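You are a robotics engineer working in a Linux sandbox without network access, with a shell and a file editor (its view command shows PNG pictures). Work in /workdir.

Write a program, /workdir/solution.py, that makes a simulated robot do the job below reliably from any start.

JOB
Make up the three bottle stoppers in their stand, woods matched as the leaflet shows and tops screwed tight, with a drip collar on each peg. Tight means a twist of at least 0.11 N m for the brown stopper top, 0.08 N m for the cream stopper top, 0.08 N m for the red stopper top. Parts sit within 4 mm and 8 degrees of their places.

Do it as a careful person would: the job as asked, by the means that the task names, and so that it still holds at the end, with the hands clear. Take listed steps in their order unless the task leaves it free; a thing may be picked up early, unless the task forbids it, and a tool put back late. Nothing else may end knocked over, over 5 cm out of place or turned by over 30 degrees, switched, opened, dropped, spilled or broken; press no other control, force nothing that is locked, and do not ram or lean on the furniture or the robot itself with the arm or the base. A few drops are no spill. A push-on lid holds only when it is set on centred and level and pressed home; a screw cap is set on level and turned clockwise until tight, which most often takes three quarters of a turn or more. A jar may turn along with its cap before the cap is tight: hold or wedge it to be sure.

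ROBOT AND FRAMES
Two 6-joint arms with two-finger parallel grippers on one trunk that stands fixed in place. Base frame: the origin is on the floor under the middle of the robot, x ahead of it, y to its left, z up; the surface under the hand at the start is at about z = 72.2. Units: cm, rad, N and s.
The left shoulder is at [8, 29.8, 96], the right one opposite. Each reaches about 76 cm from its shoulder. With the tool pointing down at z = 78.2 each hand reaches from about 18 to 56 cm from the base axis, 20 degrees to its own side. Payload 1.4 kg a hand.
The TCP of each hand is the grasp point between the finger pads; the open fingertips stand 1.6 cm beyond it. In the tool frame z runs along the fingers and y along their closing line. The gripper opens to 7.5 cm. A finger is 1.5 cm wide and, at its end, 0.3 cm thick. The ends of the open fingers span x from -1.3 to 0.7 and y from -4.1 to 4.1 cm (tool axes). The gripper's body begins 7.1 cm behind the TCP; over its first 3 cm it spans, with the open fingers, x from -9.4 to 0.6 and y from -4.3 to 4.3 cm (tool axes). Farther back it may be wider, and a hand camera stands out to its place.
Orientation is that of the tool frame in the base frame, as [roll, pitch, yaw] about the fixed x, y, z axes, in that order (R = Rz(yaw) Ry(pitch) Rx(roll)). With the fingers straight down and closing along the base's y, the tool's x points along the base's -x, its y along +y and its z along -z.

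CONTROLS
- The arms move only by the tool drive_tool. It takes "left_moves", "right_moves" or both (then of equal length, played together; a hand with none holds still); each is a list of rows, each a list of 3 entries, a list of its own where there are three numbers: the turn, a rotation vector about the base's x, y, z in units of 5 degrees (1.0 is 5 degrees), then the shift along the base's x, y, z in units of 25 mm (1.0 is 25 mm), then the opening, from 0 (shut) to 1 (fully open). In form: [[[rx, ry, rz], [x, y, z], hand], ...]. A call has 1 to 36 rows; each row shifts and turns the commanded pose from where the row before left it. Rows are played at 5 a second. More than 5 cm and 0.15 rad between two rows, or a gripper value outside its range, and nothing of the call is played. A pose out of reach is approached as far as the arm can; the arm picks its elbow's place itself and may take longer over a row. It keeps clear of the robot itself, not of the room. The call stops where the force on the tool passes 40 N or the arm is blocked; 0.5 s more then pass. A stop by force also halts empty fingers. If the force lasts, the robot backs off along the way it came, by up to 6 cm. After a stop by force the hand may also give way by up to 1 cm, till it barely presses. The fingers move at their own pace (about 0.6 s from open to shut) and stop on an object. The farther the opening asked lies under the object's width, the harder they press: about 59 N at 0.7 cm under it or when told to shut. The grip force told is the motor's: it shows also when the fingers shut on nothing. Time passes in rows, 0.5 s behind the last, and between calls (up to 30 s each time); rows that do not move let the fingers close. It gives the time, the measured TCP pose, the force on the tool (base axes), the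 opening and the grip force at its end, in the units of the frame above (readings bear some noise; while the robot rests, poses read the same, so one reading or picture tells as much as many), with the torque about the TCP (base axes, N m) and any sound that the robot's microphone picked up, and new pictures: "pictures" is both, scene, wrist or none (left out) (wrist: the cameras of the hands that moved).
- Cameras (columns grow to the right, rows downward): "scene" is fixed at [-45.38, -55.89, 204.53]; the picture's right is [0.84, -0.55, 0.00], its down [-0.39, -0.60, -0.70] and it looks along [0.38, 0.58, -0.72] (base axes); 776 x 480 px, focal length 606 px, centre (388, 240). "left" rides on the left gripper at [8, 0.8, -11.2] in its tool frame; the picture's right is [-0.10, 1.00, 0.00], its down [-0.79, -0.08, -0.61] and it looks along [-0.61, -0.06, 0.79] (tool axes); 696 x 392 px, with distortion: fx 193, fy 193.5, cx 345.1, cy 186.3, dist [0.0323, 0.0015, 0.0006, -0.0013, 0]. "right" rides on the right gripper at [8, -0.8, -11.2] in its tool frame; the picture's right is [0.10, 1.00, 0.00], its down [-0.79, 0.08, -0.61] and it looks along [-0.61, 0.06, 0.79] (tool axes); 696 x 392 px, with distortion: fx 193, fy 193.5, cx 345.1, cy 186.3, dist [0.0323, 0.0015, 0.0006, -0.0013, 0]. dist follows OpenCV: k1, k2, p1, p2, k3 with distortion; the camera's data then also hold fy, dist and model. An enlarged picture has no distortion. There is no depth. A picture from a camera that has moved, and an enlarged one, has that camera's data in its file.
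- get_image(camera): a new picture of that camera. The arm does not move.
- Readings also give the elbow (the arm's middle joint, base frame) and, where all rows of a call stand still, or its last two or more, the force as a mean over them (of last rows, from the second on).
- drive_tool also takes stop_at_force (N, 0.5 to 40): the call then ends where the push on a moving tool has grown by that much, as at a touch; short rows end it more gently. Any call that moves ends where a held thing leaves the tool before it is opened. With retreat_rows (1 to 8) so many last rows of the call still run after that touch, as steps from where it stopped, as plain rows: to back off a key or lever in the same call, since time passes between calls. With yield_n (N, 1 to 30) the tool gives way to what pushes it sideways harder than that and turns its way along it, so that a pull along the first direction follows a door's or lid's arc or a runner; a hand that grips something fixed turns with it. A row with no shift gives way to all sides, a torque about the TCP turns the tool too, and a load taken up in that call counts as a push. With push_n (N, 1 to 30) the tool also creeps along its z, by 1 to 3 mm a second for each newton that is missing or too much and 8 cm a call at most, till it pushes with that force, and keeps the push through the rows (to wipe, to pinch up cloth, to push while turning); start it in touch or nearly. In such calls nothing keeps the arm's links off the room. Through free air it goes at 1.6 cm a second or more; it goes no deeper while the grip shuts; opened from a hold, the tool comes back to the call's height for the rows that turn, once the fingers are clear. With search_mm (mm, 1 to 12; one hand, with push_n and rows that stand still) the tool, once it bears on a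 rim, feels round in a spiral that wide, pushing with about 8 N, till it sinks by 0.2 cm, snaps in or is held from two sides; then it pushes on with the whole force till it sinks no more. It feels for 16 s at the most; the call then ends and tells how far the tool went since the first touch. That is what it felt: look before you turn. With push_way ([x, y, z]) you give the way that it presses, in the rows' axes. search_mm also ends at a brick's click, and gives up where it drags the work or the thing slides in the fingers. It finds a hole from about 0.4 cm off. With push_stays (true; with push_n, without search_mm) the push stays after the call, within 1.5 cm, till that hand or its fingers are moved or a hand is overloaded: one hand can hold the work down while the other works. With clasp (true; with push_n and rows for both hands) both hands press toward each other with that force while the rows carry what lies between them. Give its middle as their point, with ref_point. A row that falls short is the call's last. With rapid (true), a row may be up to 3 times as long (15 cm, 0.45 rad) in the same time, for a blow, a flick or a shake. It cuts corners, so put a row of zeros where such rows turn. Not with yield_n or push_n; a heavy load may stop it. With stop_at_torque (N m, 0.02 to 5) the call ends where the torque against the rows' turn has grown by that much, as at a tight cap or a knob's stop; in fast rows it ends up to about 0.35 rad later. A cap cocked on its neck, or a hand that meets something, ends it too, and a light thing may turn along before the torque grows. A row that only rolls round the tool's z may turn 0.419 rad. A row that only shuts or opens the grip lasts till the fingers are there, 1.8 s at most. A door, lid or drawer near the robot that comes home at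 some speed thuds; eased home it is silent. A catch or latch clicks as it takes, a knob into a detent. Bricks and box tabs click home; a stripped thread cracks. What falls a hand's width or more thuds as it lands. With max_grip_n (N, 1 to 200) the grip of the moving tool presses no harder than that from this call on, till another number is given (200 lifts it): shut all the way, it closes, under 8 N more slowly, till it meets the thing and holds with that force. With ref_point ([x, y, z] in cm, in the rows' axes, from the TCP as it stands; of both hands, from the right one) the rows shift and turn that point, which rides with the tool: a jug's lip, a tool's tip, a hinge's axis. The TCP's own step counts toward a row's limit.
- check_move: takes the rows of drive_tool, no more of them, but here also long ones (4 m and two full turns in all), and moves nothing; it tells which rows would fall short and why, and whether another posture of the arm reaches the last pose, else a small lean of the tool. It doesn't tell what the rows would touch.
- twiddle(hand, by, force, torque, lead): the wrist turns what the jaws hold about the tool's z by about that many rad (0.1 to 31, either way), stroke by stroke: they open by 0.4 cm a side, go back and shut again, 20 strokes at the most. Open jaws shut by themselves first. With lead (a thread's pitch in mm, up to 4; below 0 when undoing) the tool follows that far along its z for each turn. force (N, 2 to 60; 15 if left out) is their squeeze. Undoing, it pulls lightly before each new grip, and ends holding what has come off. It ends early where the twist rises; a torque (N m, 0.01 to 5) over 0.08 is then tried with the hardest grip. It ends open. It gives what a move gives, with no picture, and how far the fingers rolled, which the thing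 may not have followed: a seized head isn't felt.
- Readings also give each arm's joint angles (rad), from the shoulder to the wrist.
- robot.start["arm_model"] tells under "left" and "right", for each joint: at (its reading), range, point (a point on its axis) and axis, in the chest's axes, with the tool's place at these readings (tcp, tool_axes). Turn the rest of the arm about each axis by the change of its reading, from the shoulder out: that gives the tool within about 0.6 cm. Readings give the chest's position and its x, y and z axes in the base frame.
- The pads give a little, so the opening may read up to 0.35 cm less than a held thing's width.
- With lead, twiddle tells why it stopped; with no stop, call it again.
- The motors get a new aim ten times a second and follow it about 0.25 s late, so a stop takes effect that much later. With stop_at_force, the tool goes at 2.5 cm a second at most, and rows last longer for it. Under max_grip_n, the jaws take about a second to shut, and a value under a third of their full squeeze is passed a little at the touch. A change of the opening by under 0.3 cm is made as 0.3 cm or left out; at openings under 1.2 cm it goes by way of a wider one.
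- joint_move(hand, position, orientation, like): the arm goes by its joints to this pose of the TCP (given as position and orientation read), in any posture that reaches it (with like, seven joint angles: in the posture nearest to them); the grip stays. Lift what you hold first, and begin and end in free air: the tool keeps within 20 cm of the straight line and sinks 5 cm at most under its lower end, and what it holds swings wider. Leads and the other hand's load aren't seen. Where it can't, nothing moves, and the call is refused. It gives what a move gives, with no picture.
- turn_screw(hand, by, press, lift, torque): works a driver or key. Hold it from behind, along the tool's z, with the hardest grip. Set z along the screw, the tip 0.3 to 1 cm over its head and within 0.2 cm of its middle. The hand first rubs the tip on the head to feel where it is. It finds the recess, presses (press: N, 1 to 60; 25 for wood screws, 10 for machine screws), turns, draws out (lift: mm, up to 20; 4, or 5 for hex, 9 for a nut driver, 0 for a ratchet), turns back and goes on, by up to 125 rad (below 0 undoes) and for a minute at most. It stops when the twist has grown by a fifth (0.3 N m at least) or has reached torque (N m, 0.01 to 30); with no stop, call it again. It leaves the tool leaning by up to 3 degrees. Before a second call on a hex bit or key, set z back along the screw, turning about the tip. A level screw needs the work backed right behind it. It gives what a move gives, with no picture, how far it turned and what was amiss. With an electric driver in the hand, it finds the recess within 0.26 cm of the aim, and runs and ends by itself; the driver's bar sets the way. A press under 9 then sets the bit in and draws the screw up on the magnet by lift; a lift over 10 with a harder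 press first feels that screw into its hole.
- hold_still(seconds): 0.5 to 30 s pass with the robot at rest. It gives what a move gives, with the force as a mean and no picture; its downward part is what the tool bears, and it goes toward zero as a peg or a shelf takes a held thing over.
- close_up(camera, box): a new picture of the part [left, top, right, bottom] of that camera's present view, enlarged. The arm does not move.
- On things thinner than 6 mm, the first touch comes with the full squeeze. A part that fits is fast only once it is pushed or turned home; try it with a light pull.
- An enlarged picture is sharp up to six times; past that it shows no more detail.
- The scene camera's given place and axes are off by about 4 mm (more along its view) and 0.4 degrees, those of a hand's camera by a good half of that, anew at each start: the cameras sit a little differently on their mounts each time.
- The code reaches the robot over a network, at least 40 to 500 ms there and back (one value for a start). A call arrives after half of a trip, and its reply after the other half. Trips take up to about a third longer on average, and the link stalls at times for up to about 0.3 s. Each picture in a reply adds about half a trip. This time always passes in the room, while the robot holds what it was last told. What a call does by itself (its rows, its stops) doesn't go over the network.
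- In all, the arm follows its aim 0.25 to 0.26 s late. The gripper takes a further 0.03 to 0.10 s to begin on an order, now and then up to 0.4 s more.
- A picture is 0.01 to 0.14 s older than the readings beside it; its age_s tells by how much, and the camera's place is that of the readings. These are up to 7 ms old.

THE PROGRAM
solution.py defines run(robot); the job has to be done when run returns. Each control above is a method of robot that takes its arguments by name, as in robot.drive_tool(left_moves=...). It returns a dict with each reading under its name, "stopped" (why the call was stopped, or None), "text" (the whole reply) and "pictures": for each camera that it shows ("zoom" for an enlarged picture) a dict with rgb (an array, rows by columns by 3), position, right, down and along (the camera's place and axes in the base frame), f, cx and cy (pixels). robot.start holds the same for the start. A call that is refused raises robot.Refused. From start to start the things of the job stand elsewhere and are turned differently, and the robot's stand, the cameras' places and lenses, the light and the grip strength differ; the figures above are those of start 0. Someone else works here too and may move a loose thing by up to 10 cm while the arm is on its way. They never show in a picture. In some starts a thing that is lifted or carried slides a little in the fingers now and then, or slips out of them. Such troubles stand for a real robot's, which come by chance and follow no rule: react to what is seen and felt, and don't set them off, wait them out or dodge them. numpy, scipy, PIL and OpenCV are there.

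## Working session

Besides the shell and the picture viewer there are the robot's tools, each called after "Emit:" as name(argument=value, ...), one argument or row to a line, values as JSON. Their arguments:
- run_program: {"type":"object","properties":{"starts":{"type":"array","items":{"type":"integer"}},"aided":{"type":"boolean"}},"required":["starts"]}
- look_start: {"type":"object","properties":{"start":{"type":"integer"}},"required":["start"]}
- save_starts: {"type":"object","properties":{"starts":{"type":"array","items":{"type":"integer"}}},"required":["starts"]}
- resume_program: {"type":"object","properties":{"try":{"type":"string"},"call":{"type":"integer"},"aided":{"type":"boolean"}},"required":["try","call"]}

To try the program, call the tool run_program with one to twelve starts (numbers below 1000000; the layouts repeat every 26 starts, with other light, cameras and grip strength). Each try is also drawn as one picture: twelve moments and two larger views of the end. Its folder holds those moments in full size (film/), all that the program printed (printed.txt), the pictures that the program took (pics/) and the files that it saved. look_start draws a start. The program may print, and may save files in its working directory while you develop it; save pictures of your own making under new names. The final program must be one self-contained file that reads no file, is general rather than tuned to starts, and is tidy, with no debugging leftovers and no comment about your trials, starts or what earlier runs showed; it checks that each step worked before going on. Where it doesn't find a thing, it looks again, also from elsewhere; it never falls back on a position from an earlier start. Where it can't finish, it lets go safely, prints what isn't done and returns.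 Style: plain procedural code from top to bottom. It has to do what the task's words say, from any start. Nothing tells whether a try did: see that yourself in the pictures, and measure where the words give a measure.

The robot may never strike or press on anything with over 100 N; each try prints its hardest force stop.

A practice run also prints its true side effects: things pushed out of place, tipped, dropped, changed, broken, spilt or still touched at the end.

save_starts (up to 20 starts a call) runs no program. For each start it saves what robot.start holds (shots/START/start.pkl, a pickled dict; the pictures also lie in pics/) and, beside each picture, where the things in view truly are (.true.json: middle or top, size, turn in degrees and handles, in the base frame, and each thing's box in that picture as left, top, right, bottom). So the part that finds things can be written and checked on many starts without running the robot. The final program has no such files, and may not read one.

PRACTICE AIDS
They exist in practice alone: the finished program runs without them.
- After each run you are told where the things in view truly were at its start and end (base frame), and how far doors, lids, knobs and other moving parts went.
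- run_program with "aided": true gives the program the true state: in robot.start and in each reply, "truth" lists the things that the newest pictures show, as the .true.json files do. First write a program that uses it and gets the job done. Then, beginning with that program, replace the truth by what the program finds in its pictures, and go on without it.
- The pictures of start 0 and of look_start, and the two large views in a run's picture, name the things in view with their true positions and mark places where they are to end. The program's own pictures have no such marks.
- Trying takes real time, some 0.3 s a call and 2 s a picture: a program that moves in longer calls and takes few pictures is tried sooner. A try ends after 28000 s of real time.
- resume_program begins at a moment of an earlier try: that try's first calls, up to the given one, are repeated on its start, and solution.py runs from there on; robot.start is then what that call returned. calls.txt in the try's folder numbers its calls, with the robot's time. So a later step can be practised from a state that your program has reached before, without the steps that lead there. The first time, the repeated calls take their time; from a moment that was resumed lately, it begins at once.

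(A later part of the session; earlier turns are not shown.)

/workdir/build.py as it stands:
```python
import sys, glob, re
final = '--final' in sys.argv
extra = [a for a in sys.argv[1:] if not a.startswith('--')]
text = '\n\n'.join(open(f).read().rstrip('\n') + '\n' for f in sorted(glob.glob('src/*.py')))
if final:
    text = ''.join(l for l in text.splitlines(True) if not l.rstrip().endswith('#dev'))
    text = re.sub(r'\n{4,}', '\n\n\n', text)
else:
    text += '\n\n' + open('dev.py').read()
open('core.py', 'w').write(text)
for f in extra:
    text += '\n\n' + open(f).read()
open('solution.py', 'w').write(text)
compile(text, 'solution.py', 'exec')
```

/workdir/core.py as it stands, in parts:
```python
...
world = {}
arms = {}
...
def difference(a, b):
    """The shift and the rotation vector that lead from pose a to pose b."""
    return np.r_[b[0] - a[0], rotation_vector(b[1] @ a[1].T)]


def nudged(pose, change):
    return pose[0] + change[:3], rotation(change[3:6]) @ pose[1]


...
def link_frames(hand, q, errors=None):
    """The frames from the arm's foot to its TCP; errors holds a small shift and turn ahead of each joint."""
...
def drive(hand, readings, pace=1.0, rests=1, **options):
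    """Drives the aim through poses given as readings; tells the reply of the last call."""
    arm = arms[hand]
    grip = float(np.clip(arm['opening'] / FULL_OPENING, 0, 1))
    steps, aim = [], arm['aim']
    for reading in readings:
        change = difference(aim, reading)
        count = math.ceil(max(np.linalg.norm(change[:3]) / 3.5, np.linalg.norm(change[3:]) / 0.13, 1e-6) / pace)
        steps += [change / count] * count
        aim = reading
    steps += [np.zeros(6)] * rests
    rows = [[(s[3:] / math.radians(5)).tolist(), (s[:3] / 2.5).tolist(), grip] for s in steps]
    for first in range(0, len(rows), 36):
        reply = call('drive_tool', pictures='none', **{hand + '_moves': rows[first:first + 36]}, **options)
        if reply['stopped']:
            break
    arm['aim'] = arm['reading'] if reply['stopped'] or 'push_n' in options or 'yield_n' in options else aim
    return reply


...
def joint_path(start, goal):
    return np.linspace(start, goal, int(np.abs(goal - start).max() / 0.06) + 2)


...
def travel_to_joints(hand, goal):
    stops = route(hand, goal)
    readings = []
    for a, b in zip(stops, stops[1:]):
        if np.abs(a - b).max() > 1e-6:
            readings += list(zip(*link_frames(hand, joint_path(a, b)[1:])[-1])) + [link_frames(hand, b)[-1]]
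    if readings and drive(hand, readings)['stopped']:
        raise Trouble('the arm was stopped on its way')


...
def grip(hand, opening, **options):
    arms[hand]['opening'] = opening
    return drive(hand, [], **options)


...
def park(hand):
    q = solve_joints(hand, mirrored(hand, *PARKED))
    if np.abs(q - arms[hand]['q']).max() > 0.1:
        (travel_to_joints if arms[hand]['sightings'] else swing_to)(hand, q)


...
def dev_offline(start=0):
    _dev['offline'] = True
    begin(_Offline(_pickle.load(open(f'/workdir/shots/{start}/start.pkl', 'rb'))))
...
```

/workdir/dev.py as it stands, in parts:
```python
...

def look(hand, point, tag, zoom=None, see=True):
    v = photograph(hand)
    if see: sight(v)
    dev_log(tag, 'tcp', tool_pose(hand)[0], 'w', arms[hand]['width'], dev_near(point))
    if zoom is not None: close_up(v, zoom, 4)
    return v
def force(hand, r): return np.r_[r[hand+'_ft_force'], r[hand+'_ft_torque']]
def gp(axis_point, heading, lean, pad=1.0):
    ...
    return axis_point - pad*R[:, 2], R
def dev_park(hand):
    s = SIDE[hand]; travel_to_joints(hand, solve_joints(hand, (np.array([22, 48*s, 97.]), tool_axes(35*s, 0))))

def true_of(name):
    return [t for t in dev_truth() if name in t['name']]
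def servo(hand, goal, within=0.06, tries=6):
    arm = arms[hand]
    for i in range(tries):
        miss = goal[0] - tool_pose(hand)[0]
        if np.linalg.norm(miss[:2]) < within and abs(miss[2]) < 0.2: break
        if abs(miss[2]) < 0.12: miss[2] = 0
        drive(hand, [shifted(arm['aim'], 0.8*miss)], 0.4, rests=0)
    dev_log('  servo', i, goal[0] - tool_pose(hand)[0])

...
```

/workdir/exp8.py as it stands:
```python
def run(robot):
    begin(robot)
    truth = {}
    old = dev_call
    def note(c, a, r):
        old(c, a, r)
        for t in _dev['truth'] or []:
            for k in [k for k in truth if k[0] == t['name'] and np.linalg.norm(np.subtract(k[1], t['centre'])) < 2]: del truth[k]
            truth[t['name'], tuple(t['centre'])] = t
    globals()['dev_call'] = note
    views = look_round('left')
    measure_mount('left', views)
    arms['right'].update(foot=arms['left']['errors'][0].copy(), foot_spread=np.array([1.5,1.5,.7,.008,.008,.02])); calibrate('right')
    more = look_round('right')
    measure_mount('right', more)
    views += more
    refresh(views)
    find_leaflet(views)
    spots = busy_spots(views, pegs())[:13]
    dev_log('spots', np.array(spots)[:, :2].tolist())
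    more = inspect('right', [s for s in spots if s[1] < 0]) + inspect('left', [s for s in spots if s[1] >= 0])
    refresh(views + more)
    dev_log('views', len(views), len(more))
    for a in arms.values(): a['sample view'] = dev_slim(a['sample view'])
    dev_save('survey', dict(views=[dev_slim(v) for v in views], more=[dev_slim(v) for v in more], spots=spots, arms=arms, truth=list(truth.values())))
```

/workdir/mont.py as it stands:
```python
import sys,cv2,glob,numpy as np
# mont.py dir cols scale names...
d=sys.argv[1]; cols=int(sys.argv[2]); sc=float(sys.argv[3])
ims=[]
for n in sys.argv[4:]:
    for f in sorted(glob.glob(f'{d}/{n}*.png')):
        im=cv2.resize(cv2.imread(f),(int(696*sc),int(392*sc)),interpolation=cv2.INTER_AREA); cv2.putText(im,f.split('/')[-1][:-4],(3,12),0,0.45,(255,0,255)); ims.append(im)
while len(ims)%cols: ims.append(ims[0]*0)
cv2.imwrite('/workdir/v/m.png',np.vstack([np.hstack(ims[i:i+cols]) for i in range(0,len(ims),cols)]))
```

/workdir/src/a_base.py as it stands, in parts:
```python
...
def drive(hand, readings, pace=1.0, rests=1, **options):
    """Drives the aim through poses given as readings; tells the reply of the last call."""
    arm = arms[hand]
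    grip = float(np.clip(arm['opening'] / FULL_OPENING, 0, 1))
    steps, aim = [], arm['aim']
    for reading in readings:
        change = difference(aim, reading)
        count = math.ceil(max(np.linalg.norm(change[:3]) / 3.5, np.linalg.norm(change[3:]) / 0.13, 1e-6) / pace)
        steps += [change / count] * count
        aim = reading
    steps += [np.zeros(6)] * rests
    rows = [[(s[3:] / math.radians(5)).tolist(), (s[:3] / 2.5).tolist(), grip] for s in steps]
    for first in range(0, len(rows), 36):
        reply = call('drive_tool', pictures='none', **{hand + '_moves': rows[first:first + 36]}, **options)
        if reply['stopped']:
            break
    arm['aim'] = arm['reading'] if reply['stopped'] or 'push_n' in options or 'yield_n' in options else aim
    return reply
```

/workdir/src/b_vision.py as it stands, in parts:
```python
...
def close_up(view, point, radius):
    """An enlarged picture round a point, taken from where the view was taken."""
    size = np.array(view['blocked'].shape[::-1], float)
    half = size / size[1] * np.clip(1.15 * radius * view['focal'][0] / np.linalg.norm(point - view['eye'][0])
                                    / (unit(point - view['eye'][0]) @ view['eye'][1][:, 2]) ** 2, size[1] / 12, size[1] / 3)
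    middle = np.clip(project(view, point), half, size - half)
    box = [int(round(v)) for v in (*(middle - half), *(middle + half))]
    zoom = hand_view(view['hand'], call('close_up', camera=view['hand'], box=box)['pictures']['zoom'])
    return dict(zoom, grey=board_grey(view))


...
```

Emit:
run_program(
  starts=[0,3,13,17,18,19,20,23,24,25],
  aided=true,
)

```text
start 0: the program crashed; ended at 8 s after 2 calls; force stops 0; side effects: none; picture: runs/018_start0/film.png
truly, at the start (base frame, cm): steel stopper cone middle [54.1, 33.6, 77.3], turned -18.0 degrees; cream spacer ring middle [44.3, 46.9, 74.2], turned -46.0 degrees; steel stopper cone middle [40.3, 36.2, 77.3], turned -43.0 degrees; red spacer ring middle [29.1, 31.7, 74.2], turned 33.0 degrees; steel stopper cone middle [35.2, 28.2, 77.3], turned 175.0 degrees; brown spacer ring middle [46.9, 40.3, 74.2], turned -141.0 degrees; wide drip collar middle [32.8, -7.1, 74.4], turned 80.0 degrees; wide drip collar middle [45.7, -27.2, 74.4], turned -5.0 degrees; brown stopper top middle [61.3, 18.2, 73.9], turned 68.0 degrees; cream stopper top middle [56.6, -8.5, 75.1], turned 32.0 degrees; red stopper top middle [31.0, 4.0, 75.2], turned 62.0 degrees; stopper parts board middle [42.5, 9.0, 74.8], turned -90.0 degrees; walnut stopper stand middle [48.5, 9.0, 76.7], turned -90.0 degrees
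truly, at the end (base frame, cm): steel stopper cone middle [54.1, 33.6, 77.3], turned -18.0 degrees; cream spacer ring middle [44.3, 46.9, 74.2], turned -46.0 degrees; steel stopper cone middle [40.3, 36.2, 77.3], turned -43.0 degrees; red spacer ring middle [29.1, 31.7, 74.2], turned 33.0 degrees; steel stopper cone middle [35.2, 28.2, 77.3], turned 175.0 degrees; brown spacer ring middle [46.9, 40.3, 74.2], turned -141.0 degrees; wide drip collar middle [32.8, -7.1, 74.4], turned 80.0 degrees; wide drip collar middle [45.7, -27.2, 74.4], turned -5.0 degrees; brown stopper top middle [61.3, 18.2, 73.9], turned 68.0 degrees; cream stopper top middle [56.6, -8.5, 75.1], turned 32.0 degrees; red stopper top middle [31.0, 4.0, 75.2], turned 62.0 degrees; stopper parts board middle [42.5, 9.0, 74.8], turned -90.0 degrees; walnut stopper stand middle [48.5, 9.0, 76.7], turned -90.0 degrees
Traceback (most recent call last):
  File "solution.py", line 1293, in run
    views = look_round('left')
  File "solution.py", line 1117, in look_round
    views = [] if arms[hand]['sightings'] else [find_board(hand)]
                                                ~~~~~~~~~~^^^^^^
  File "solution.py", line 1108, in find_board
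    view = look(hand)
TypeError: look() missing 2 required positional arguments: 'point' and 'tag'

start 3: the program crashed; ended at 10 s after 2 calls; force stops 0; side effects: none; picture: runs/018_start3/film.png
truly, at the start (base frame, cm): steel stopper cone middle [62.4, 18.7, 73.4], turned 82.0 degrees; cream spacer ring middle [30.7, 24.7, 74.2], turned 98.0 degrees; steel stopper cone middle [53.5, 22.1, 77.3], turned -158.0 degrees; red spacer ring middle [54.6, 28.5, 74.2], turned -124.0 degrees; steel stopper cone middle [50.8, 36.6, 77.3], turned 9.0 degrees; brown spacer ring middle [29.0, 33.2, 74.2], turned 90.0 degrees; wide drip collar middle [42.9, -28.9, 74.4], turned 0.0 degrees; wide drip collar middle [54.9, -31.9, 74.4], turned -17.0 degrees; brown stopper top middle [34.5, -21.9, 75.1], turned 136.0 degrees; cream stopper top middle [34.7, 0.0, 75.1], turned -10.0 degrees; red stopper top middle [56.8, -2.8, 75.2], turned 93.0 degrees; stopper parts board middle [42.5, -1.0, 74.8], turned -90.0 degrees; walnut stopper stand middle [48.5, -1.0, 76.7], turned -90.0 degrees
truly, at the end (base frame, cm): steel stopper cone middle [62.4, 18.7, 73.4], turned 82.0 degrees; cream spacer ring middle [30.7, 24.7, 74.2], turned 98.0 degrees; steel stopper cone middle [53.5, 22.1, 77.3], turned -158.0 degrees; red spacer ring middle [54.6, 28.5, 74.2], turned -124.0 degrees; steel stopper cone middle [50.8, 36.6, 77.3], turned 9.0 degrees; brown spacer ring middle [29.0, 33.2, 74.2], turned 90.0 degrees; wide drip collar middle [42.9, -28.9, 74.4], turned 0.0 degrees; wide drip collar middle [54.9, -31.9, 74.4], turned -17.0 degrees; brown stopper top middle [34.5, -21.9, 75.1], turned 136.0 degrees; cream stopper top middle [34.7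, 0.0, 75.1], turned -10.0 degrees; red stopper top middle [56.8, -2.8, 75.2], turned 93.0 degrees; stopper parts board middle [42.5, -1.0, 74.8], turned -90.0 degrees; walnut stopper stand middle [48.5, -1.0, 76.7], turned -90.0 degrees
Traceback (most recent call last):
  File "solution.py", line 1293, in run
    views = look_round('left')
  File "solution.py", line 1117, in look_round
    views = [] if arms[hand]['sightings'] else [find_board(hand)]
                                                ~~~~~~~~~~^^^^^^
  File "solution.py", line 1108, in find_board
    view = look(hand)
TypeError: look() missing 2 required positional arguments: 'point' and 'tag'

start 13: the program crashed; ended at 7 s after 2 calls; force stops 0; side effects: none; picture: runs/018_start13/film.png
truly, at the start (base frame, cm): steel stopper cone middle [41.6, 23.4, 77.3], turned -37.0 degrees; cream spacer ring middle [46.5, 39.2, 74.2], turned -34.0 degrees; steel stopper cone middle [63.3, 39.4, 77.3], turned 112.0 degrees; red spacer ring middle [45.3, 31.9, 74.2], turned -161.0 degrees; steel stopper cone middle [62.4, 30.9, 77.3], turned 127.0 degrees; brown spacer ring middle [36.3, 28.6, 74.2], turned 106.0 degrees; wide drip collar middle [41.9, -1.7, 74.4], turned -120.0 degrees; wide drip collar middle [57.0, -30.9, 74.4], turned -156.0 degrees; brown stopper top middle [37.5, -31.9, 75.1], turned -164.0 degrees; cream stopper top middle [37.8, -23.3, 75.1], turned 76.0 degrees; red stopper top middle [42.0, -15.1, 75.2], turned -74.0 degrees
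truly, at the end (base frame, cm): steel stopper cone middle [41.6, 23.4, 77.3], turned -37.0 degrees; cream spacer ring middle [46.5, 39.2, 74.2], turned -34.0 degrees; steel stopper cone middle [63.3, 39.4, 77.3], turned 112.0 degrees; red spacer ring middle [45.3, 31.9, 74.2], turned -161.0 degrees; steel stopper cone middle [62.4, 30.9, 77.3], turned 127.0 degrees; brown spacer ring middle [36.3, 28.6, 74.2], turned 106.0 degrees; wide drip collar middle [41.9, -1.7, 74.4], turned -120.0 degrees; wide drip collar middle [57.0, -30.9, 74.4], turned -156.0 degrees; brown stopper top middle [37.5, -31.9, 75.1], turned -164.0 degrees; cream stopper top middle [37.8, -23.3, 75.1], turned 76.0 degrees; red stopper top middle [42.0, -15.1, 75.2], turned -74.0 degrees; stopper parts board middle [47.5, 4.0, 74.8], turned -90.0 degrees; walnut stopper stand middle [53.5, 4.0, 76.7], turned -90.0 degrees
Traceback (most recent call last):
  File "solution.py", line 1293, in run
    views = look_round('left')
  File "solution.py", line 1117, in look_round
    views = [] if arms[hand]['sightings'] else [find_board(hand)]
                                                ~~~~~~~~~~^^^^^^
  File "solution.py", line 1108, in find_board
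    view = look(hand)
TypeError: look() missing 2 required positional arguments: 'point' and 'tag'

start 17: the program crashed; ended at 7 s after 2 calls; force stops 0; side effects: none; picture: runs/018_start17/film.png
truly, at the start (base frame, cm): steel stopper cone middle [55.1, 31.3, 77.3], turned -92.0 degrees; cream spacer ring middle [64.3, 23.0, 73.8], turned -60.0 degrees; steel stopper cone middle [35.6, 42.7, 77.3], turned -170.0 degrees; red spacer ring middle [42.8, 30.0, 74.2], turned 81.0 degrees; steel stopper cone middle [67.5, 32.2, 73.4], turned -86.0 degrees; brown spacer ring middle [54.5, 40.8, 74.2], turned -49.0 degrees; wide drip collar middle [30.6, -15.2, 74.1], turned 18.0 degrees; wide drip collar middle [55.1, -33.6, 74.4], turned 70.0 degrees; brown stopper top middle [33.8, -4.1, 75.1], turned -89.0 degrees; cream stopper top middle [54.3, -19.7, 75.1], turned -145.0 degrees; red stopper top middle [39.9, -35.7, 75.2], turned 41.0 degrees
truly, at the end (base frame, cm): cream spacer ring middle [64.3, 23.0, 73.8], turned -60.0 degrees; steel stopper cone middle [35.6, 42.7, 77.3], turned -170.0 degrees; red spacer ring middle [42.8, 30.0, 74.2], turned 81.0 degrees; steel stopper cone middle [67.5, 32.2, 73.4], turned -86.0 degrees; brown spacer ring middle [54.5, 40.8, 74.2], turned -49.0 degrees; wide drip collar middle [30.6, -15.2, 74.1], turned 18.0 degrees; wide drip collar middle [55.1, -33.6, 74.4], turned 70.0 degrees; brown stopper top middle [33.8, -4.1, 75.1], turned -89.0 degrees; cream stopper top middle [54.3, -19.7, 75.1], turned -145.0 degrees; red stopper top middle [39.9, -35.7, 75.2], turned 41.0 degrees; stopper parts board middle [47.5, 4.0, 74.8], turned -90.0 degrees; walnut stopper stand middle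 [53.5, 4.0, 76.7], turned -90.0 degrees
Traceback (most recent call last):
  File "solution.py", line 1293, in run
    views = look_round('left')
  File "solution.py", line 1117, in look_round
    views = [] if arms[hand]['sightings'] else [find_board(hand)]
                                                ~~~~~~~~~~^^^^^^
  File "solution.py", line 1108, in find_board
    view = look(hand)
TypeError: look() missing 2 required positional arguments: 'point' and 'tag'

start 18: the program crashed; ended at 11 s after 2 calls; force stops 0; side effects: none; picture: runs/018_start18/film.png
truly, at the start (base frame, cm): steel stopper cone middle [58.0, 30.3, 77.3], turned 140.0 degrees; cream spacer ring middle [29.6, 38.7, 74.2], turned 16.0 degrees; steel stopper cone middle [49.7, 21.0, 75.5], turned -129.0 degrees; red spacer ring middle [47.2, 38.1, 74.2], turned -166.0 degrees; steel stopper cone middle [57.6, 38.7, 74.6], turned 27.0 degrees; brown spacer ring middle [49.4, 32.6, 74.2], turned -9.0 degrees; wide drip collar middle [56.8, -4.5, 74.4], turned -5.0 degrees; wide drip collar middle [37.5, -32.8, 74.4], turned 21.0 degrees; brown stopper top middle [53.1, -16.6, 75.1], turned -117.0 degrees; cream stopper top middle [30.0, 4.1, 75.1], turned -119.0 degrees; red stopper top middle [36.3, -0.5, 75.2], turned -30.0 degrees; stopper parts board middle [42.5, 4.0, 74.8], turned -90.0 degrees; walnut stopper stand middle [48.5, 3.9, 76.7], turned -90.0 degrees
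truly, at the end (base frame, cm): steel stopper cone middle [58.0, 30.3, 77.3], turned 140.0 degrees; cream spacer ring middle [29.6, 38.7, 74.2], turned 16.0 degrees; steel stopper cone middle [49.7, 21.0, 75.5], turned -129.0 degrees; red spacer ring middle [47.2, 38.1, 74.2], turned -166.0 degrees; steel stopper cone middle [57.6, 38.7, 74.6], turned 27.0 degrees; wide drip collar middle [56.8, -4.5, 74.4], turned -5.0 degrees; wide drip collar middle [37.5, -32.8, 74.4], turned 21.0 degrees; brown stopper top middle [53.1, -16.6, 75.1], turned -117.0 degrees; cream stopper top middle [30.0, 4.1, 75.1], turned -119.0 degrees; red stopper top middle [36.3, -0.5, 75.2], turned -30.0 degrees; stopper parts board middle [42.5, 4.0, 74.8], turned -90.0 degrees; walnut stopper stand middle [48.5, 3.9, 76.7], turned -90.0 degrees
Traceback (most recent call last):
  File "solution.py", line 1293, in run
    views = look_round('left')
  File "solution.py", line 1117, in look_round
    views = [] if arms[hand]['sightings'] else [find_board(hand)]
                                                ~~~~~~~~~~^^^^^^
  File "solution.py", line 1108, in find_board
    view = look(hand)
TypeError: look() missing 2 required positional arguments: 'point' and 'tag'

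start 19: the program crashed; ended at 7 s after 2 calls; force stops 0; side effects: none; picture: runs/018_start19/film.png
truly, at the start (base frame, cm): steel stopper cone middle [34.0, 37.0, 77.3], turned 159.0 degrees; cream spacer ring middle [47.4, 35.8, 74.2], turned 1.0 degrees; steel stopper cone middle [35.9, 21.6, 77.3], turned 59.0 degrees; red spacer ring middle [54.7, 36.2, 74.2], turned 89.0 degrees; steel stopper cone middle [56.7, 25.6, 77.3], turned -59.0 degrees; brown spacer ring middle [65.3, 22.9, 73.7], turned -81.0 degrees; wide drip collar middle [40.3, -40.2, 74.4], turned -46.0 degrees; wide drip collar middle [64.4, -23.2, 74.1], turned 155.0 degrees; brown stopper top middle [53.2, -26.5, 75.1], turned 99.0 degrees; cream stopper top middle [60.9, -16.4, 75.1], turned 100.0 degrees; red stopper top middle [44.2, -29.3, 75.2], turned -57.0 degrees
truly, at the end (base frame, cm): steel stopper cone middle [34.0, 37.0, 77.3], turned 159.0 degrees; cream spacer ring middle [47.4, 35.8, 74.2], turned 1.0 degrees; steel stopper cone middle [35.9, 21.6, 77.3], turned 59.0 degrees; red spacer ring middle [54.7, 36.2, 74.2], turned 89.0 degrees; wide drip collar middle [40.3, -40.2, 74.4], turned -46.0 degrees; wide drip collar middle [64.4, -23.2, 74.1], turned 155.0 degrees; brown stopper top middle [53.2, -26.5, 75.1], turned 99.0 degrees; cream stopper top middle [60.9, -16.4, 75.1], turned 100.0 degrees; red stopper top middle [44.2, -29.3, 75.2], turned -57.0 degrees; stopper parts board middle [47.5, -1.0, 74.8], turned -90.0 degrees; walnut stopper stand middle [53.5, -1.0, 76.7], turned -90.0 degrees
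Traceback (most recent call last):
  File "solution.py", line 1293, in run
    views = look_round('left')
  File "solution.py", line 1117, in look_round
    views = [] if arms[hand]['sightings'] else [find_board(hand)]
                                                ~~~~~~~~~~^^^^^^
  File "solution.py", line 1108, in find_board
    view = look(hand)
TypeError: look() missing 2 required positional arguments: 'point' and 'tag'

start 20: the program crashed; ended at 6 s after 2 calls; force stops 0; side effects: none; picture: runs/018_start20/film.png
truly, at the start (base frame, cm): steel stopper cone middle [32.7, 46.1, 77.3], turned 58.0 degrees; cream spacer ring middle [43.1, 37.3, 74.2], turned -35.0 degrees; steel stopper cone middle [28.0, 38.8, 77.3], turned -166.0 degrees; red spacer ring middle [49.3, 36.6, 74.2], turned 146.0 degrees; steel stopper cone middle [43.5, 47.9, 77.3], turned -147.0 degrees; brown spacer ring middle [57.8, 35.5, 74.2], turned -111.0 degrees; wide drip collar middle [49.3, -21.0, 74.4], turned -97.0 degrees; wide drip collar middle [37.3, -14.5, 74.4], turned 28.0 degrees; brown stopper top middle [53.3, -11.9, 75.1], turned 25.0 degrees; cream stopper top middle [63.6, 2.3, 73.8], turned 157.0 degrees; red stopper top middle [57.8, -4.6, 75.2], turned 16.0 degrees; stopper parts board middle [42.5, 9.0, 74.8], turned -90.0 degrees; walnut stopper stand middle [48.5, 9.0, 76.7], turned -90.0 degrees
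truly, at the end (base frame, cm): steel stopper cone middle [32.7, 46.1, 77.3], turned 58.0 degrees; cream spacer ring middle [43.1, 37.3, 74.2], turned -35.0 degrees; steel stopper cone middle [28.0, 38.8, 77.3], turned -166.0 degrees; red spacer ring middle [49.3, 36.6, 74.2], turned 146.0 degrees; steel stopper cone middle [43.5, 47.9, 77.3], turned -147.0 degrees; brown spacer ring middle [57.8, 35.5, 74.2], turned -111.0 degrees; wide drip collar middle [49.3, -21.0, 74.4], turned -97.0 degrees; wide drip collar middle [37.3, -14.5, 74.4], turned 28.0 degrees; brown stopper top middle [53.3, -11.9, 75.1], turned 25.0 degrees; cream stopper top middle [63.6, 2.3, 73.8], turned 157.0 degrees; red stopper top middle [57.8, -4.6, 75.2], turned 16.0 degrees; stopper parts board middle [42.5, 9.0, 74.8], turned -90.0 degrees; walnut stopper stand middle [48.5, 9.0, 76.7], turned -90.0 degrees
Traceback (most recent call last):
  File "solution.py", line 1293, in run
    views = look_round('left')
  File "solution.py", line 1117, in look_round
    views = [] if arms[hand]['sightings'] else [find_board(hand)]
                                                ~~~~~~~~~~^^^^^^
  File "solution.py", line 1108, in find_board
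    view = look(hand)
TypeError: look() missing 2 required positional arguments: 'point' and 'tag'

start 23: the program crashed; ended at 7 s after 2 calls; force stops 0; side effects: none; picture: runs/018_start23/film.png
truly, at the start (base frame, cm): steel stopper cone middle [62.6, 27.8, 77.3], turned 176.0 degrees; cream spacer ring middle [42.7, 42.6, 74.2], turned -67.0 degrees; steel stopper cone middle [32.7, 31.6, 77.3], turned 102.0 degrees; red spacer ring middle [47.6, 32.5, 74.2], turned 75.0 degrees; steel stopper cone middle [55.1, 32.0, 77.3], turned 26.0 degrees; brown spacer ring middle [39.2, 31.7, 74.2], turned -45.0 degrees; wide drip collar middle [32.0, 5.3, 74.4], turned 90.0 degrees; wide drip collar middle [63.2, -25.2, 74.4], turned -160.0 degrees; brown stopper top middle [41.6, 4.8, 75.1], turned 118.0 degrees; cream stopper top middle [51.6, -35.0, 75.1], turned -133.0 degrees; red stopper top middle [43.1, -37.9, 74.2], turned -178.0 degrees
truly, at the end (base frame, cm): steel stopper cone middle [62.6, 27.8, 77.3], turned 176.0 degrees; cream spacer ring middle [42.7, 42.6, 74.2], turned -67.0 degrees; steel stopper cone middle [32.7, 31.6, 77.3], turned 102.0 degrees; red spacer ring middle [47.6, 32.5, 74.2], turned 75.0 degrees; steel stopper cone middle [55.1, 32.0, 77.3], turned 26.0 degrees; brown spacer ring middle [39.2, 31.7, 74.2], turned -45.0 degrees; wide drip collar middle [32.0, 5.3, 74.4], turned 90.0 degrees; wide drip collar middle [63.2, -25.2, 74.4], turned -160.0 degrees; brown stopper top middle [41.6, 4.8, 75.1], turned 118.0 degrees; cream stopper top middle [51.6, -35.0, 75.1], turned -133.0 degrees; red stopper top middle [43.1, -37.9, 74.2], turned -178.0 degrees; stopper parts board middle [47.5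, 4.0, 74.8], turned -90.0 degrees; walnut stopper stand middle [53.5, 4.0, 76.7], turned -90.0 degrees
Traceback (most recent call last):
  File "solution.py", line 1293, in run
    views = look_round('left')
  File "solution.py", line 1117, in look_round
    views = [] if arms[hand]['sightings'] else [find_board(hand)]
                                                ~~~~~~~~~~^^^^^^
  File "solution.py", line 1108, in find_board
    view = look(hand)
TypeError: look() missing 2 required positional arguments: 'point' and 'tag'

start 24: the program crashed; ended at 7 s after 2 calls; force stops 0; side effects: none; picture: runs/018_start24/film.png
truly, at the start (base frame, cm): steel stopper cone middle [43.5, 37.9, 77.3], turned 75.0 degrees; cream spacer ring middle [50.8, 27.6, 74.2], turned 18.0 degrees; steel stopper cone middle [40.7, 25.5, 77.3], turned -47.0 degrees; red spacer ring middle [29.1, 34.6, 74.2], turned -93.0 degrees; steel stopper cone middle [61.6, 28.1, 73.4], turned 98.0 degrees; brown spacer ring middle [34.4, 34.8, 74.2], turned -149.0 degrees; wide drip collar middle [59.2, -24.7, 74.2], turned 107.0 degrees; wide drip collar middle [30.7, -31.7, 74.4], turned 105.0 degrees; brown stopper top middle [35.6, -49.5, 73.9], turned 106.0 degrees; cream stopper top middle [51.8, -34.5, 75.1], turned -147.0 degrees; red stopper top middle [38.9, -32.2, 75.2], turned 87.0 degrees
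truly, at the end (base frame, cm): steel stopper cone middle [43.5, 37.9, 77.3], turned 75.0 degrees; cream spacer ring middle [50.8, 27.6, 74.2], turned 18.0 degrees; steel stopper cone middle [40.7, 25.5, 77.3], turned -47.0 degrees; red spacer ring middle [29.1, 34.6, 74.2], turned -93.0 degrees; steel stopper cone middle [61.6, 28.1, 73.4], turned 98.0 degrees; brown spacer ring middle [34.4, 34.8, 74.2], turned -149.0 degrees; wide drip collar middle [59.2, -24.7, 74.2], turned 107.0 degrees; wide drip collar middle [30.7, -31.7, 74.4], turned 105.0 degrees; brown stopper top middle [35.6, -49.5, 73.9], turned 106.0 degrees; cream stopper top middle [51.8, -34.5, 75.1], turned -147.0 degrees; red stopper top middle [38.9, -32.2, 75.2], turned 87.0 degrees; stopper parts board middle [42.5, -1.0, 74.8], turned -90.0 degrees; walnut stopper stand middle [48.5, -1.0, 76.7], turned -90.0 degrees
Traceback (most recent call last):
  File "solution.py", line 1293, in run
    views = look_round('left')
  File "solution.py", line 1117, in look_round
    views = [] if arms[hand]['sightings'] else [find_board(hand)]
                                                ~~~~~~~~~~^^^^^^
  File "solution.py", line 1108, in find_board
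    view = look(hand)
TypeError: look() missing 2 required positional arguments: 'point' and 'tag'

start 25: the program crashed; ended at 10 s after 2 calls; force stops 0; side effects: none; picture: runs/018_start25/film.png
truly, at the start (base frame, cm): steel stopper cone middle [53.0, 30.3, 77.3], turned 102.0 degrees; cream spacer ring middle [69.3, 20.6, 73.8], turned -73.0 degrees; steel stopper cone middle [40.0, 36.5, 77.3], turned 11.0 degrees; red spacer ring middle [51.7, 35.2, 74.2], turned -154.0 degrees; steel stopper cone middle [63.5, 24.4, 77.3], turned 140.0 degrees; brown spacer ring middle [43.5, 27.5, 74.2], turned -10.0 degrees; wide drip collar middle [58.5, -32.8, 74.4], turned -69.0 degrees; wide drip collar middle [47.0, -40.9, 74.4], turned 80.0 degrees; brown stopper top middle [47.3, -26.0, 75.1], turned -123.0 degrees; cream stopper top middle [72.0, -12.5, 73.8], turned 14.0 degrees; red stopper top middle [39.4, -11.4, 75.2], turned -170.0 degrees; stopper parts board middle [52.5, -1.0, 74.8], turned -90.0 degrees; walnut stopper stand middle [58.5, -1.0, 76.7], turned -90.0 degrees
truly, at the end (base frame, cm): steel stopper cone middle [53.0, 30.3, 77.3], turned 102.0 degrees; steel stopper cone middle [40.0, 36.5, 77.3], turned 11.0 degrees; red spacer ring middle [51.7, 35.2, 74.2], turned -154.0 degrees; steel stopper cone middle [63.5, 24.4, 77.3], turned 140.0 degrees; brown spacer ring middle [43.5, 27.5, 74.2], turned -10.0 degrees; wide drip collar middle [58.5, -32.8, 74.4], turned -69.0 degrees; wide drip collar middle [47.0, -40.9, 74.4], turned 80.0 degrees; brown stopper top middle [47.3, -26.0, 75.1], turned -123.0 degrees; cream stopper top middle [72.0, -12.5, 73.8], turned 14.0 degrees; red stopper top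 middle [39.4, -11.4, 75.2], turned -170.0 degrees; stopper parts board middle [52.5, -1.0, 74.8], turned -90.0 degrees; walnut stopper stand middle [58.5, -1.0, 76.7], turned -90.0 degrees
Traceback (most recent call last):
  File "solution.py", line 1293, in run
    views = look_round('left')
  File "solution.py", line 1117, in look_round
    views = [] if arms[hand]['sightings'] else [find_board(hand)]
                                                ~~~~~~~~~~^^^^^^
  File "solution.py", line 1108, in find_board
    view = look(hand)
TypeError: look() missing 2 required positional arguments: 'point' and 'tag'
```

```bash
cd /workdir; python - <<'E'
s=open('dev.py').read()
a=s.index("def look(hand, point"); b=s.index("def force(")
s=s[:a]+s[b:]
a=s.index("def dev_park"); b=s.index("def true_of")
s=s[:a]+s[b:]
s=s.replace("def servo(","def dev_servo(").replace("def force(","def dev_force(")
open('dev.py','w').write(s)
E
cat >> build.py <<'E'
import ast, builtins, symtable, collections
names = collections.Counter(n.name for n in ast.parse(text).body if isinstance(n, ast.FunctionDef))
for n, c in names.items():
    if c > 1: print('DUPLICATE', n)
top = symtable.symtable(text, 's', 'exec')
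known = {s.get_name() for s in top.get_symbols() if s.is_assigned() or s.is_imported() or s.is_namespace()} | set(dir(builtins))
used = set()
def walk(t):
    for s in t.get_symbols():
        if s.is_global() and s.is_referenced():
            used.add(s.get_name())
            if s.get_name() not in known: print('UNDEFINED', s.get_name(), 'in', t.get_name())
        if t is not top and s.is_local() and s.get_name() in names and not t.get_name().startswith('dev'): print('shadows', s.get_name(), 'in', t.get_name())
    for c in t.get_children(): walk(c)
walk(top)
if final: print('unused', sorted(n for n in known - set(dir(builtins)) - used if n != 'run'))
E
python build.py exp8.py; rm -rf runs/018_*
```

```text
shadows grip in drive
shadows middle in close_up
```

Emit:
run_program(
  starts=[25],
  aided=true,
)

```text
start 25: the program ran to its end; ended at 175 s after 85 calls; force stops 0; side effects: none; picture: runs/019_start25/film.png
truly, at the start (base frame, cm): steel stopper cone middle [53.0, 30.3, 77.3], turned 102.0 degrees; cream spacer ring middle [69.3, 20.6, 73.8], turned -73.0 degrees; steel stopper cone middle [40.0, 36.5, 77.3], turned 11.0 degrees; red spacer ring middle [51.7, 35.2, 74.2], turned -154.0 degrees; steel stopper cone middle [63.5, 24.4, 77.3], turned 140.0 degrees; brown spacer ring middle [43.5, 27.5, 74.2], turned -10.0 degrees; wide drip collar middle [58.5, -32.8, 74.4], turned -69.0 degrees; wide drip collar middle [47.0, -40.9, 74.4], turned 80.0 degrees; brown stopper top middle [47.3, -26.0, 75.1], turned -123.0 degrees; cream stopper top middle [72.0, -12.5, 73.8], turned 14.0 degrees; red stopper top middle [39.4, -11.4, 75.2], turned -170.0 degrees; stopper parts board middle [52.5, -1.0, 74.8], turned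 -90.0 degrees; walnut stopper stand middle [58.5, -1.0, 76.7], turned -90.0 degrees
truly, at the end (base frame, cm): steel stopper cone middle [53.0, 30.3, 77.3], turned 102.0 degrees; cream spacer ring middle [69.3, 20.6, 73.8], turned -73.0 degrees; steel stopper cone middle [40.0, 36.5, 77.3], turned 11.0 degrees; red spacer ring middle [51.7, 35.2, 74.2], turned -154.0 degrees; steel stopper cone middle [63.5, 24.4, 77.3], turned 140.0 degrees; brown spacer ring middle [43.5, 27.5, 74.2], turned -10.0 degrees; wide drip collar middle [58.5, -32.8, 74.4], turned -69.0 degrees; wide drip collar middle [47.0, -40.9, 74.4], turned 80.0 degrees; brown stopper top middle [47.3, -26.0, 75.1], turned -123.0 degrees; cream stopper top middle [72.0, -12.5, 73.8], turned 14.0 degrees; red stopper top middle [39.4, -11.4, 75.2], turned -170.0 degrees; walnut stopper stand middle [58.5, -1.0, 76.7], turned -90.0 degrees; stopper parts board middle [52.5, -1.0, 74.8], turned -90.0 degrees; stopper set leaflet middle [87.6, -5.2, 85.5], turned -81.0 degrees
```

```bash
cd /workdir; sed -i 's/    grip = float(np.clip/    share = float(np.clip/; s/tolist(), grip\] for s/tolist(), share] for s/' src/a_base.py; sed -i 's/    middle = np.clip(project(view, point), half/    centre = np.clip(project(view, point), half/; s/(\*(middle - half), \*(middle + half))/(*(centre - half), *(centre + half))/' src/b_vision.py; python build.py exp8.py; cut -c1-150 runs/019_start25/log.txt | grep -v "sight.*True"; grep -c sight runs/019_start25/log.txt; grep sight runs/019_start25/log.txt | tail -12 | cut -c1-120; python mont.py runs/019_start25/pics 6 0.45 '*zoom'
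```

```text
[17 43s] mount left [-0.02 -0.24  0.14] [ 0.01  0.08 -0.01 -0.08] [-0.07 -0.14 -0.14]
[34 88s] mount right [-0.03 -0.02  0.08] [ 0.02 -0.23 -0.02  0.23] [-0.23 -0.05 -0.18]
[34 88s] leaflet [25.89 -5.88  0.16] 31.93 10
[34 88s] spots [[6.25, -31.5], [18.25, -11.25], [0.75, 31.5], [-13.25, -11.25], [-1.0, 35.75], [-13.25, 37.0], [-7.25, -39.0], [13.75, -11.75], [-9.25
[85 174s] views 16 38
25
[30 76s] sight right True 0.33 313 0.89 [-0.16  0.14  0.03 -0.32 -0.07  0.02] 2.94
[32 80s] sight right True 0.33 194 0.89 [-0.24 -0.19  0.02 -0.17 -0.12 -0.09] 3.76
[34 88s] sight right True 0.32 196 0.95 [-0.35  0.12  0.01  0.01 -0.1   0.26] 6.84
[36 97s] sight right True 0.28 175 0.94 [-0.19 -0.04 -0.02  0.13 -0.13  0.11] 2.77
[42 105s] sight right True 0.3 272 0.93 [-0.03 -0.12 -0.05  0.01  0.03  0.08] 1.01
[48 114s] sight right True 0.36 270 0.9 [-0.31 -0.11  0.09 -0.05 -0.19 -0.21] 4.69
[55 126s] sight right True 0.3 141 0.97 [-0.1  -0.06 -0.05 -0.13 -0.23 -0.17] 1.76
[60 139s] sight right True 0.3 194 0.8 [ 0.07  0.06  0.05 -0.05  0.14  0.09] 0.86
[64 150s] sight left True 0.3 139 0.85 [-0.1   0.02 -0.01 -0.05  0.03 -0.  ] 0.53
[70 156s] sight left True 0.31 140 0.83 [-0.16  0.02  0.05  0.08  0.06 -0.03] 1.41
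[77 162s] sight left True 0.33 275 0.81 [-0.13 -0.09  0.06  0.11 -0.08 -0.03] 1.58
[84 174s] sight left True 0.29 83 0.89 [-0.03  0.12 -0.02  0.08 -0.    0.09] 1.16
```

View /workdir/v/m.png

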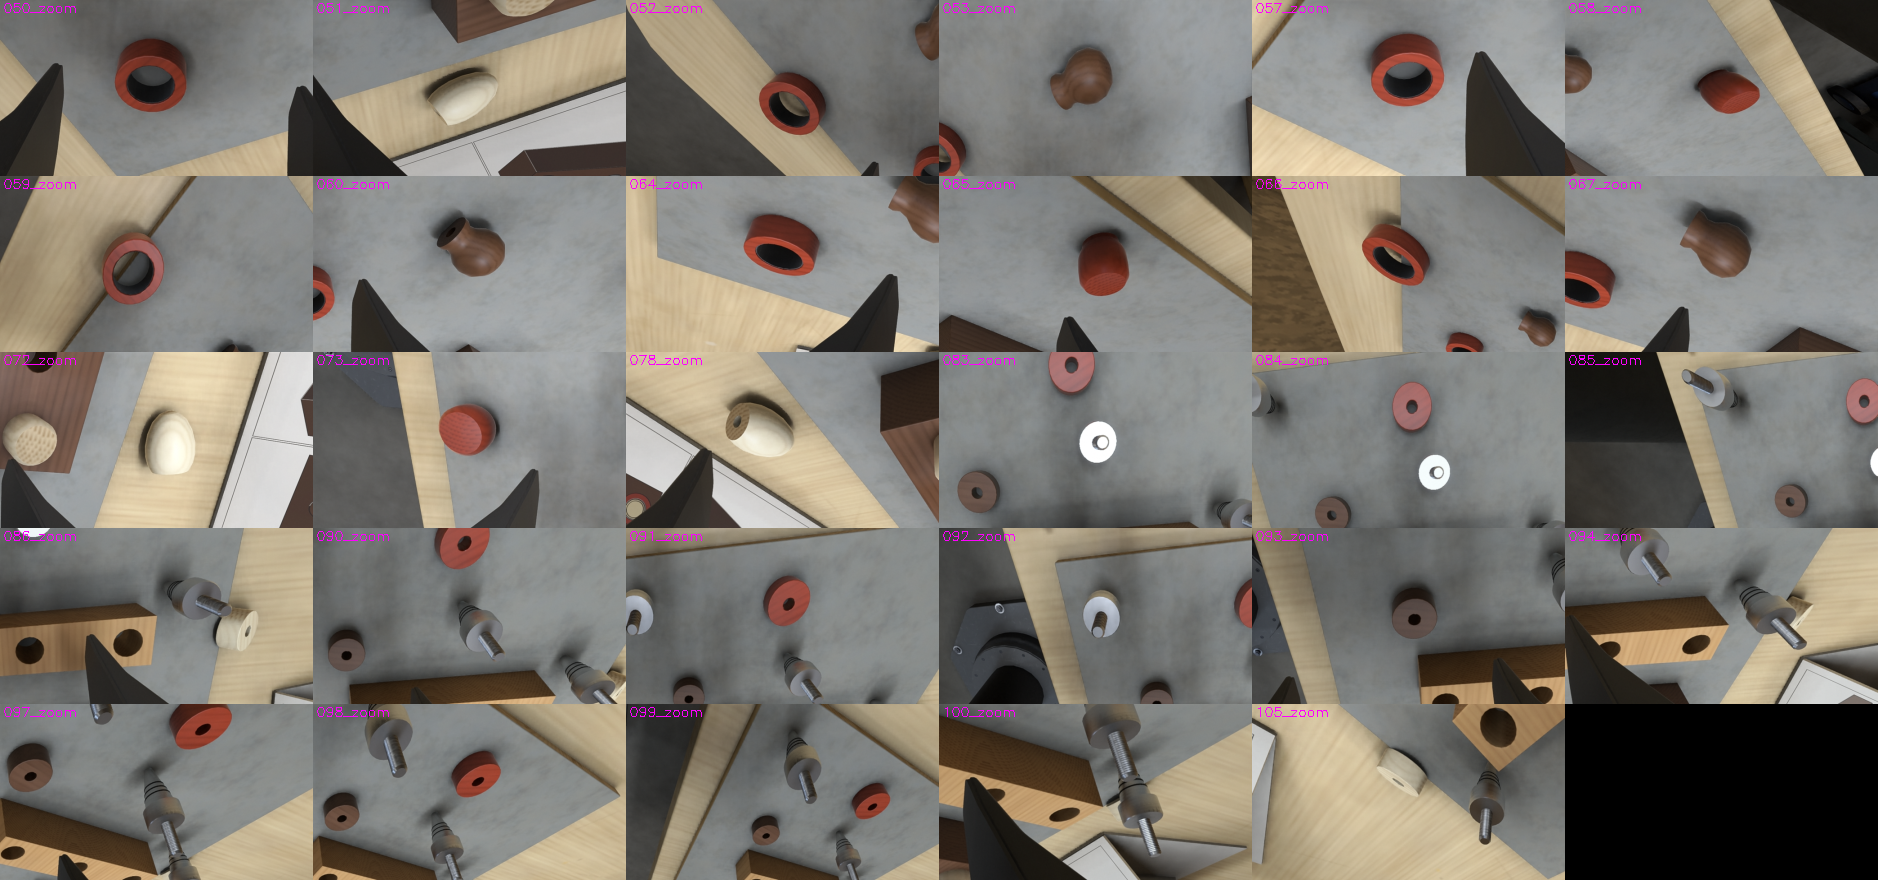

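```bash
cd /workdir; python - <<'E'
s=open('src/a_base.py').read()
a=s.index("    steps, aim = [], arm['aim']"); b=s.index("    rows = [[(s[3:]")
s=s[:a]+'''    stops = [arm['aim']] + list(readings)
    legs = [difference(a, b) for a, b in zip(stops, stops[1:])]
    marks = np.cumsum([0] + [max(np.linalg.norm(leg[:3]) / 3.8, np.linalg.norm(leg[3:]) / 0.14, 1e-6) / pace for leg in legs])
    aims = stops[:1]
    for mark in np.linspace(0, marks[-1], math.ceil(marks[-1]) + 1)[1:]:
        i = min(np.searchsorted(marks, mark), len(legs)) - 1
        aims.append(nudged(stops[i], legs[i] * (mark - marks[i]) / (marks[i + 1] - marks[i])))
    steps = [difference(a, b) for a, b in zip(aims, aims[1:])] + [np.zeros(6)] * rests
'''+s[b:]
s=s.replace("""    arm['aim'] = arm['reading'] if reply['stopped'] or 'push_n' in options or 'yield_n' in options else aim""","""    arm['aim'] = arm['reading'] if reply['stopped'] else aims[-1]""")
open('src/a_base.py','w').write(s)
s=open('src/d_motion.py').read()
s=s.replace("""            readings += list(zip(*link_frames(hand, joint_path(a, b)[1:])[-1])) + [link_frames(hand, b)[-1]]""","""            readings += list(zip(*link_frames(hand, joint_path(a, b)[1:])[-1]))""")
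open('src/d_motion.py','w').write(s)
E
python build.py exp8.py; python - <<'E'
import core,numpy as np
from core import *
dev_offline(0)
class R:
    Refused=Exception
    def drive_tool(self,**k):
        r=k['right_moves']; print(len(r),np.round([max(np.linalg.norm(x[0]) for x in r)*0.0873,max(np.linalg.norm(x[1]) for x in r)*2.5],3)); return dict(stopped=None,text='')
world['robot']=R()
park('right'); print(arms['right']['aim'][0]); grip('right',3)
E
```

```text
16 [0.05 3.55]
[ 22. -48.  97.]
1 [0. 0.]
```

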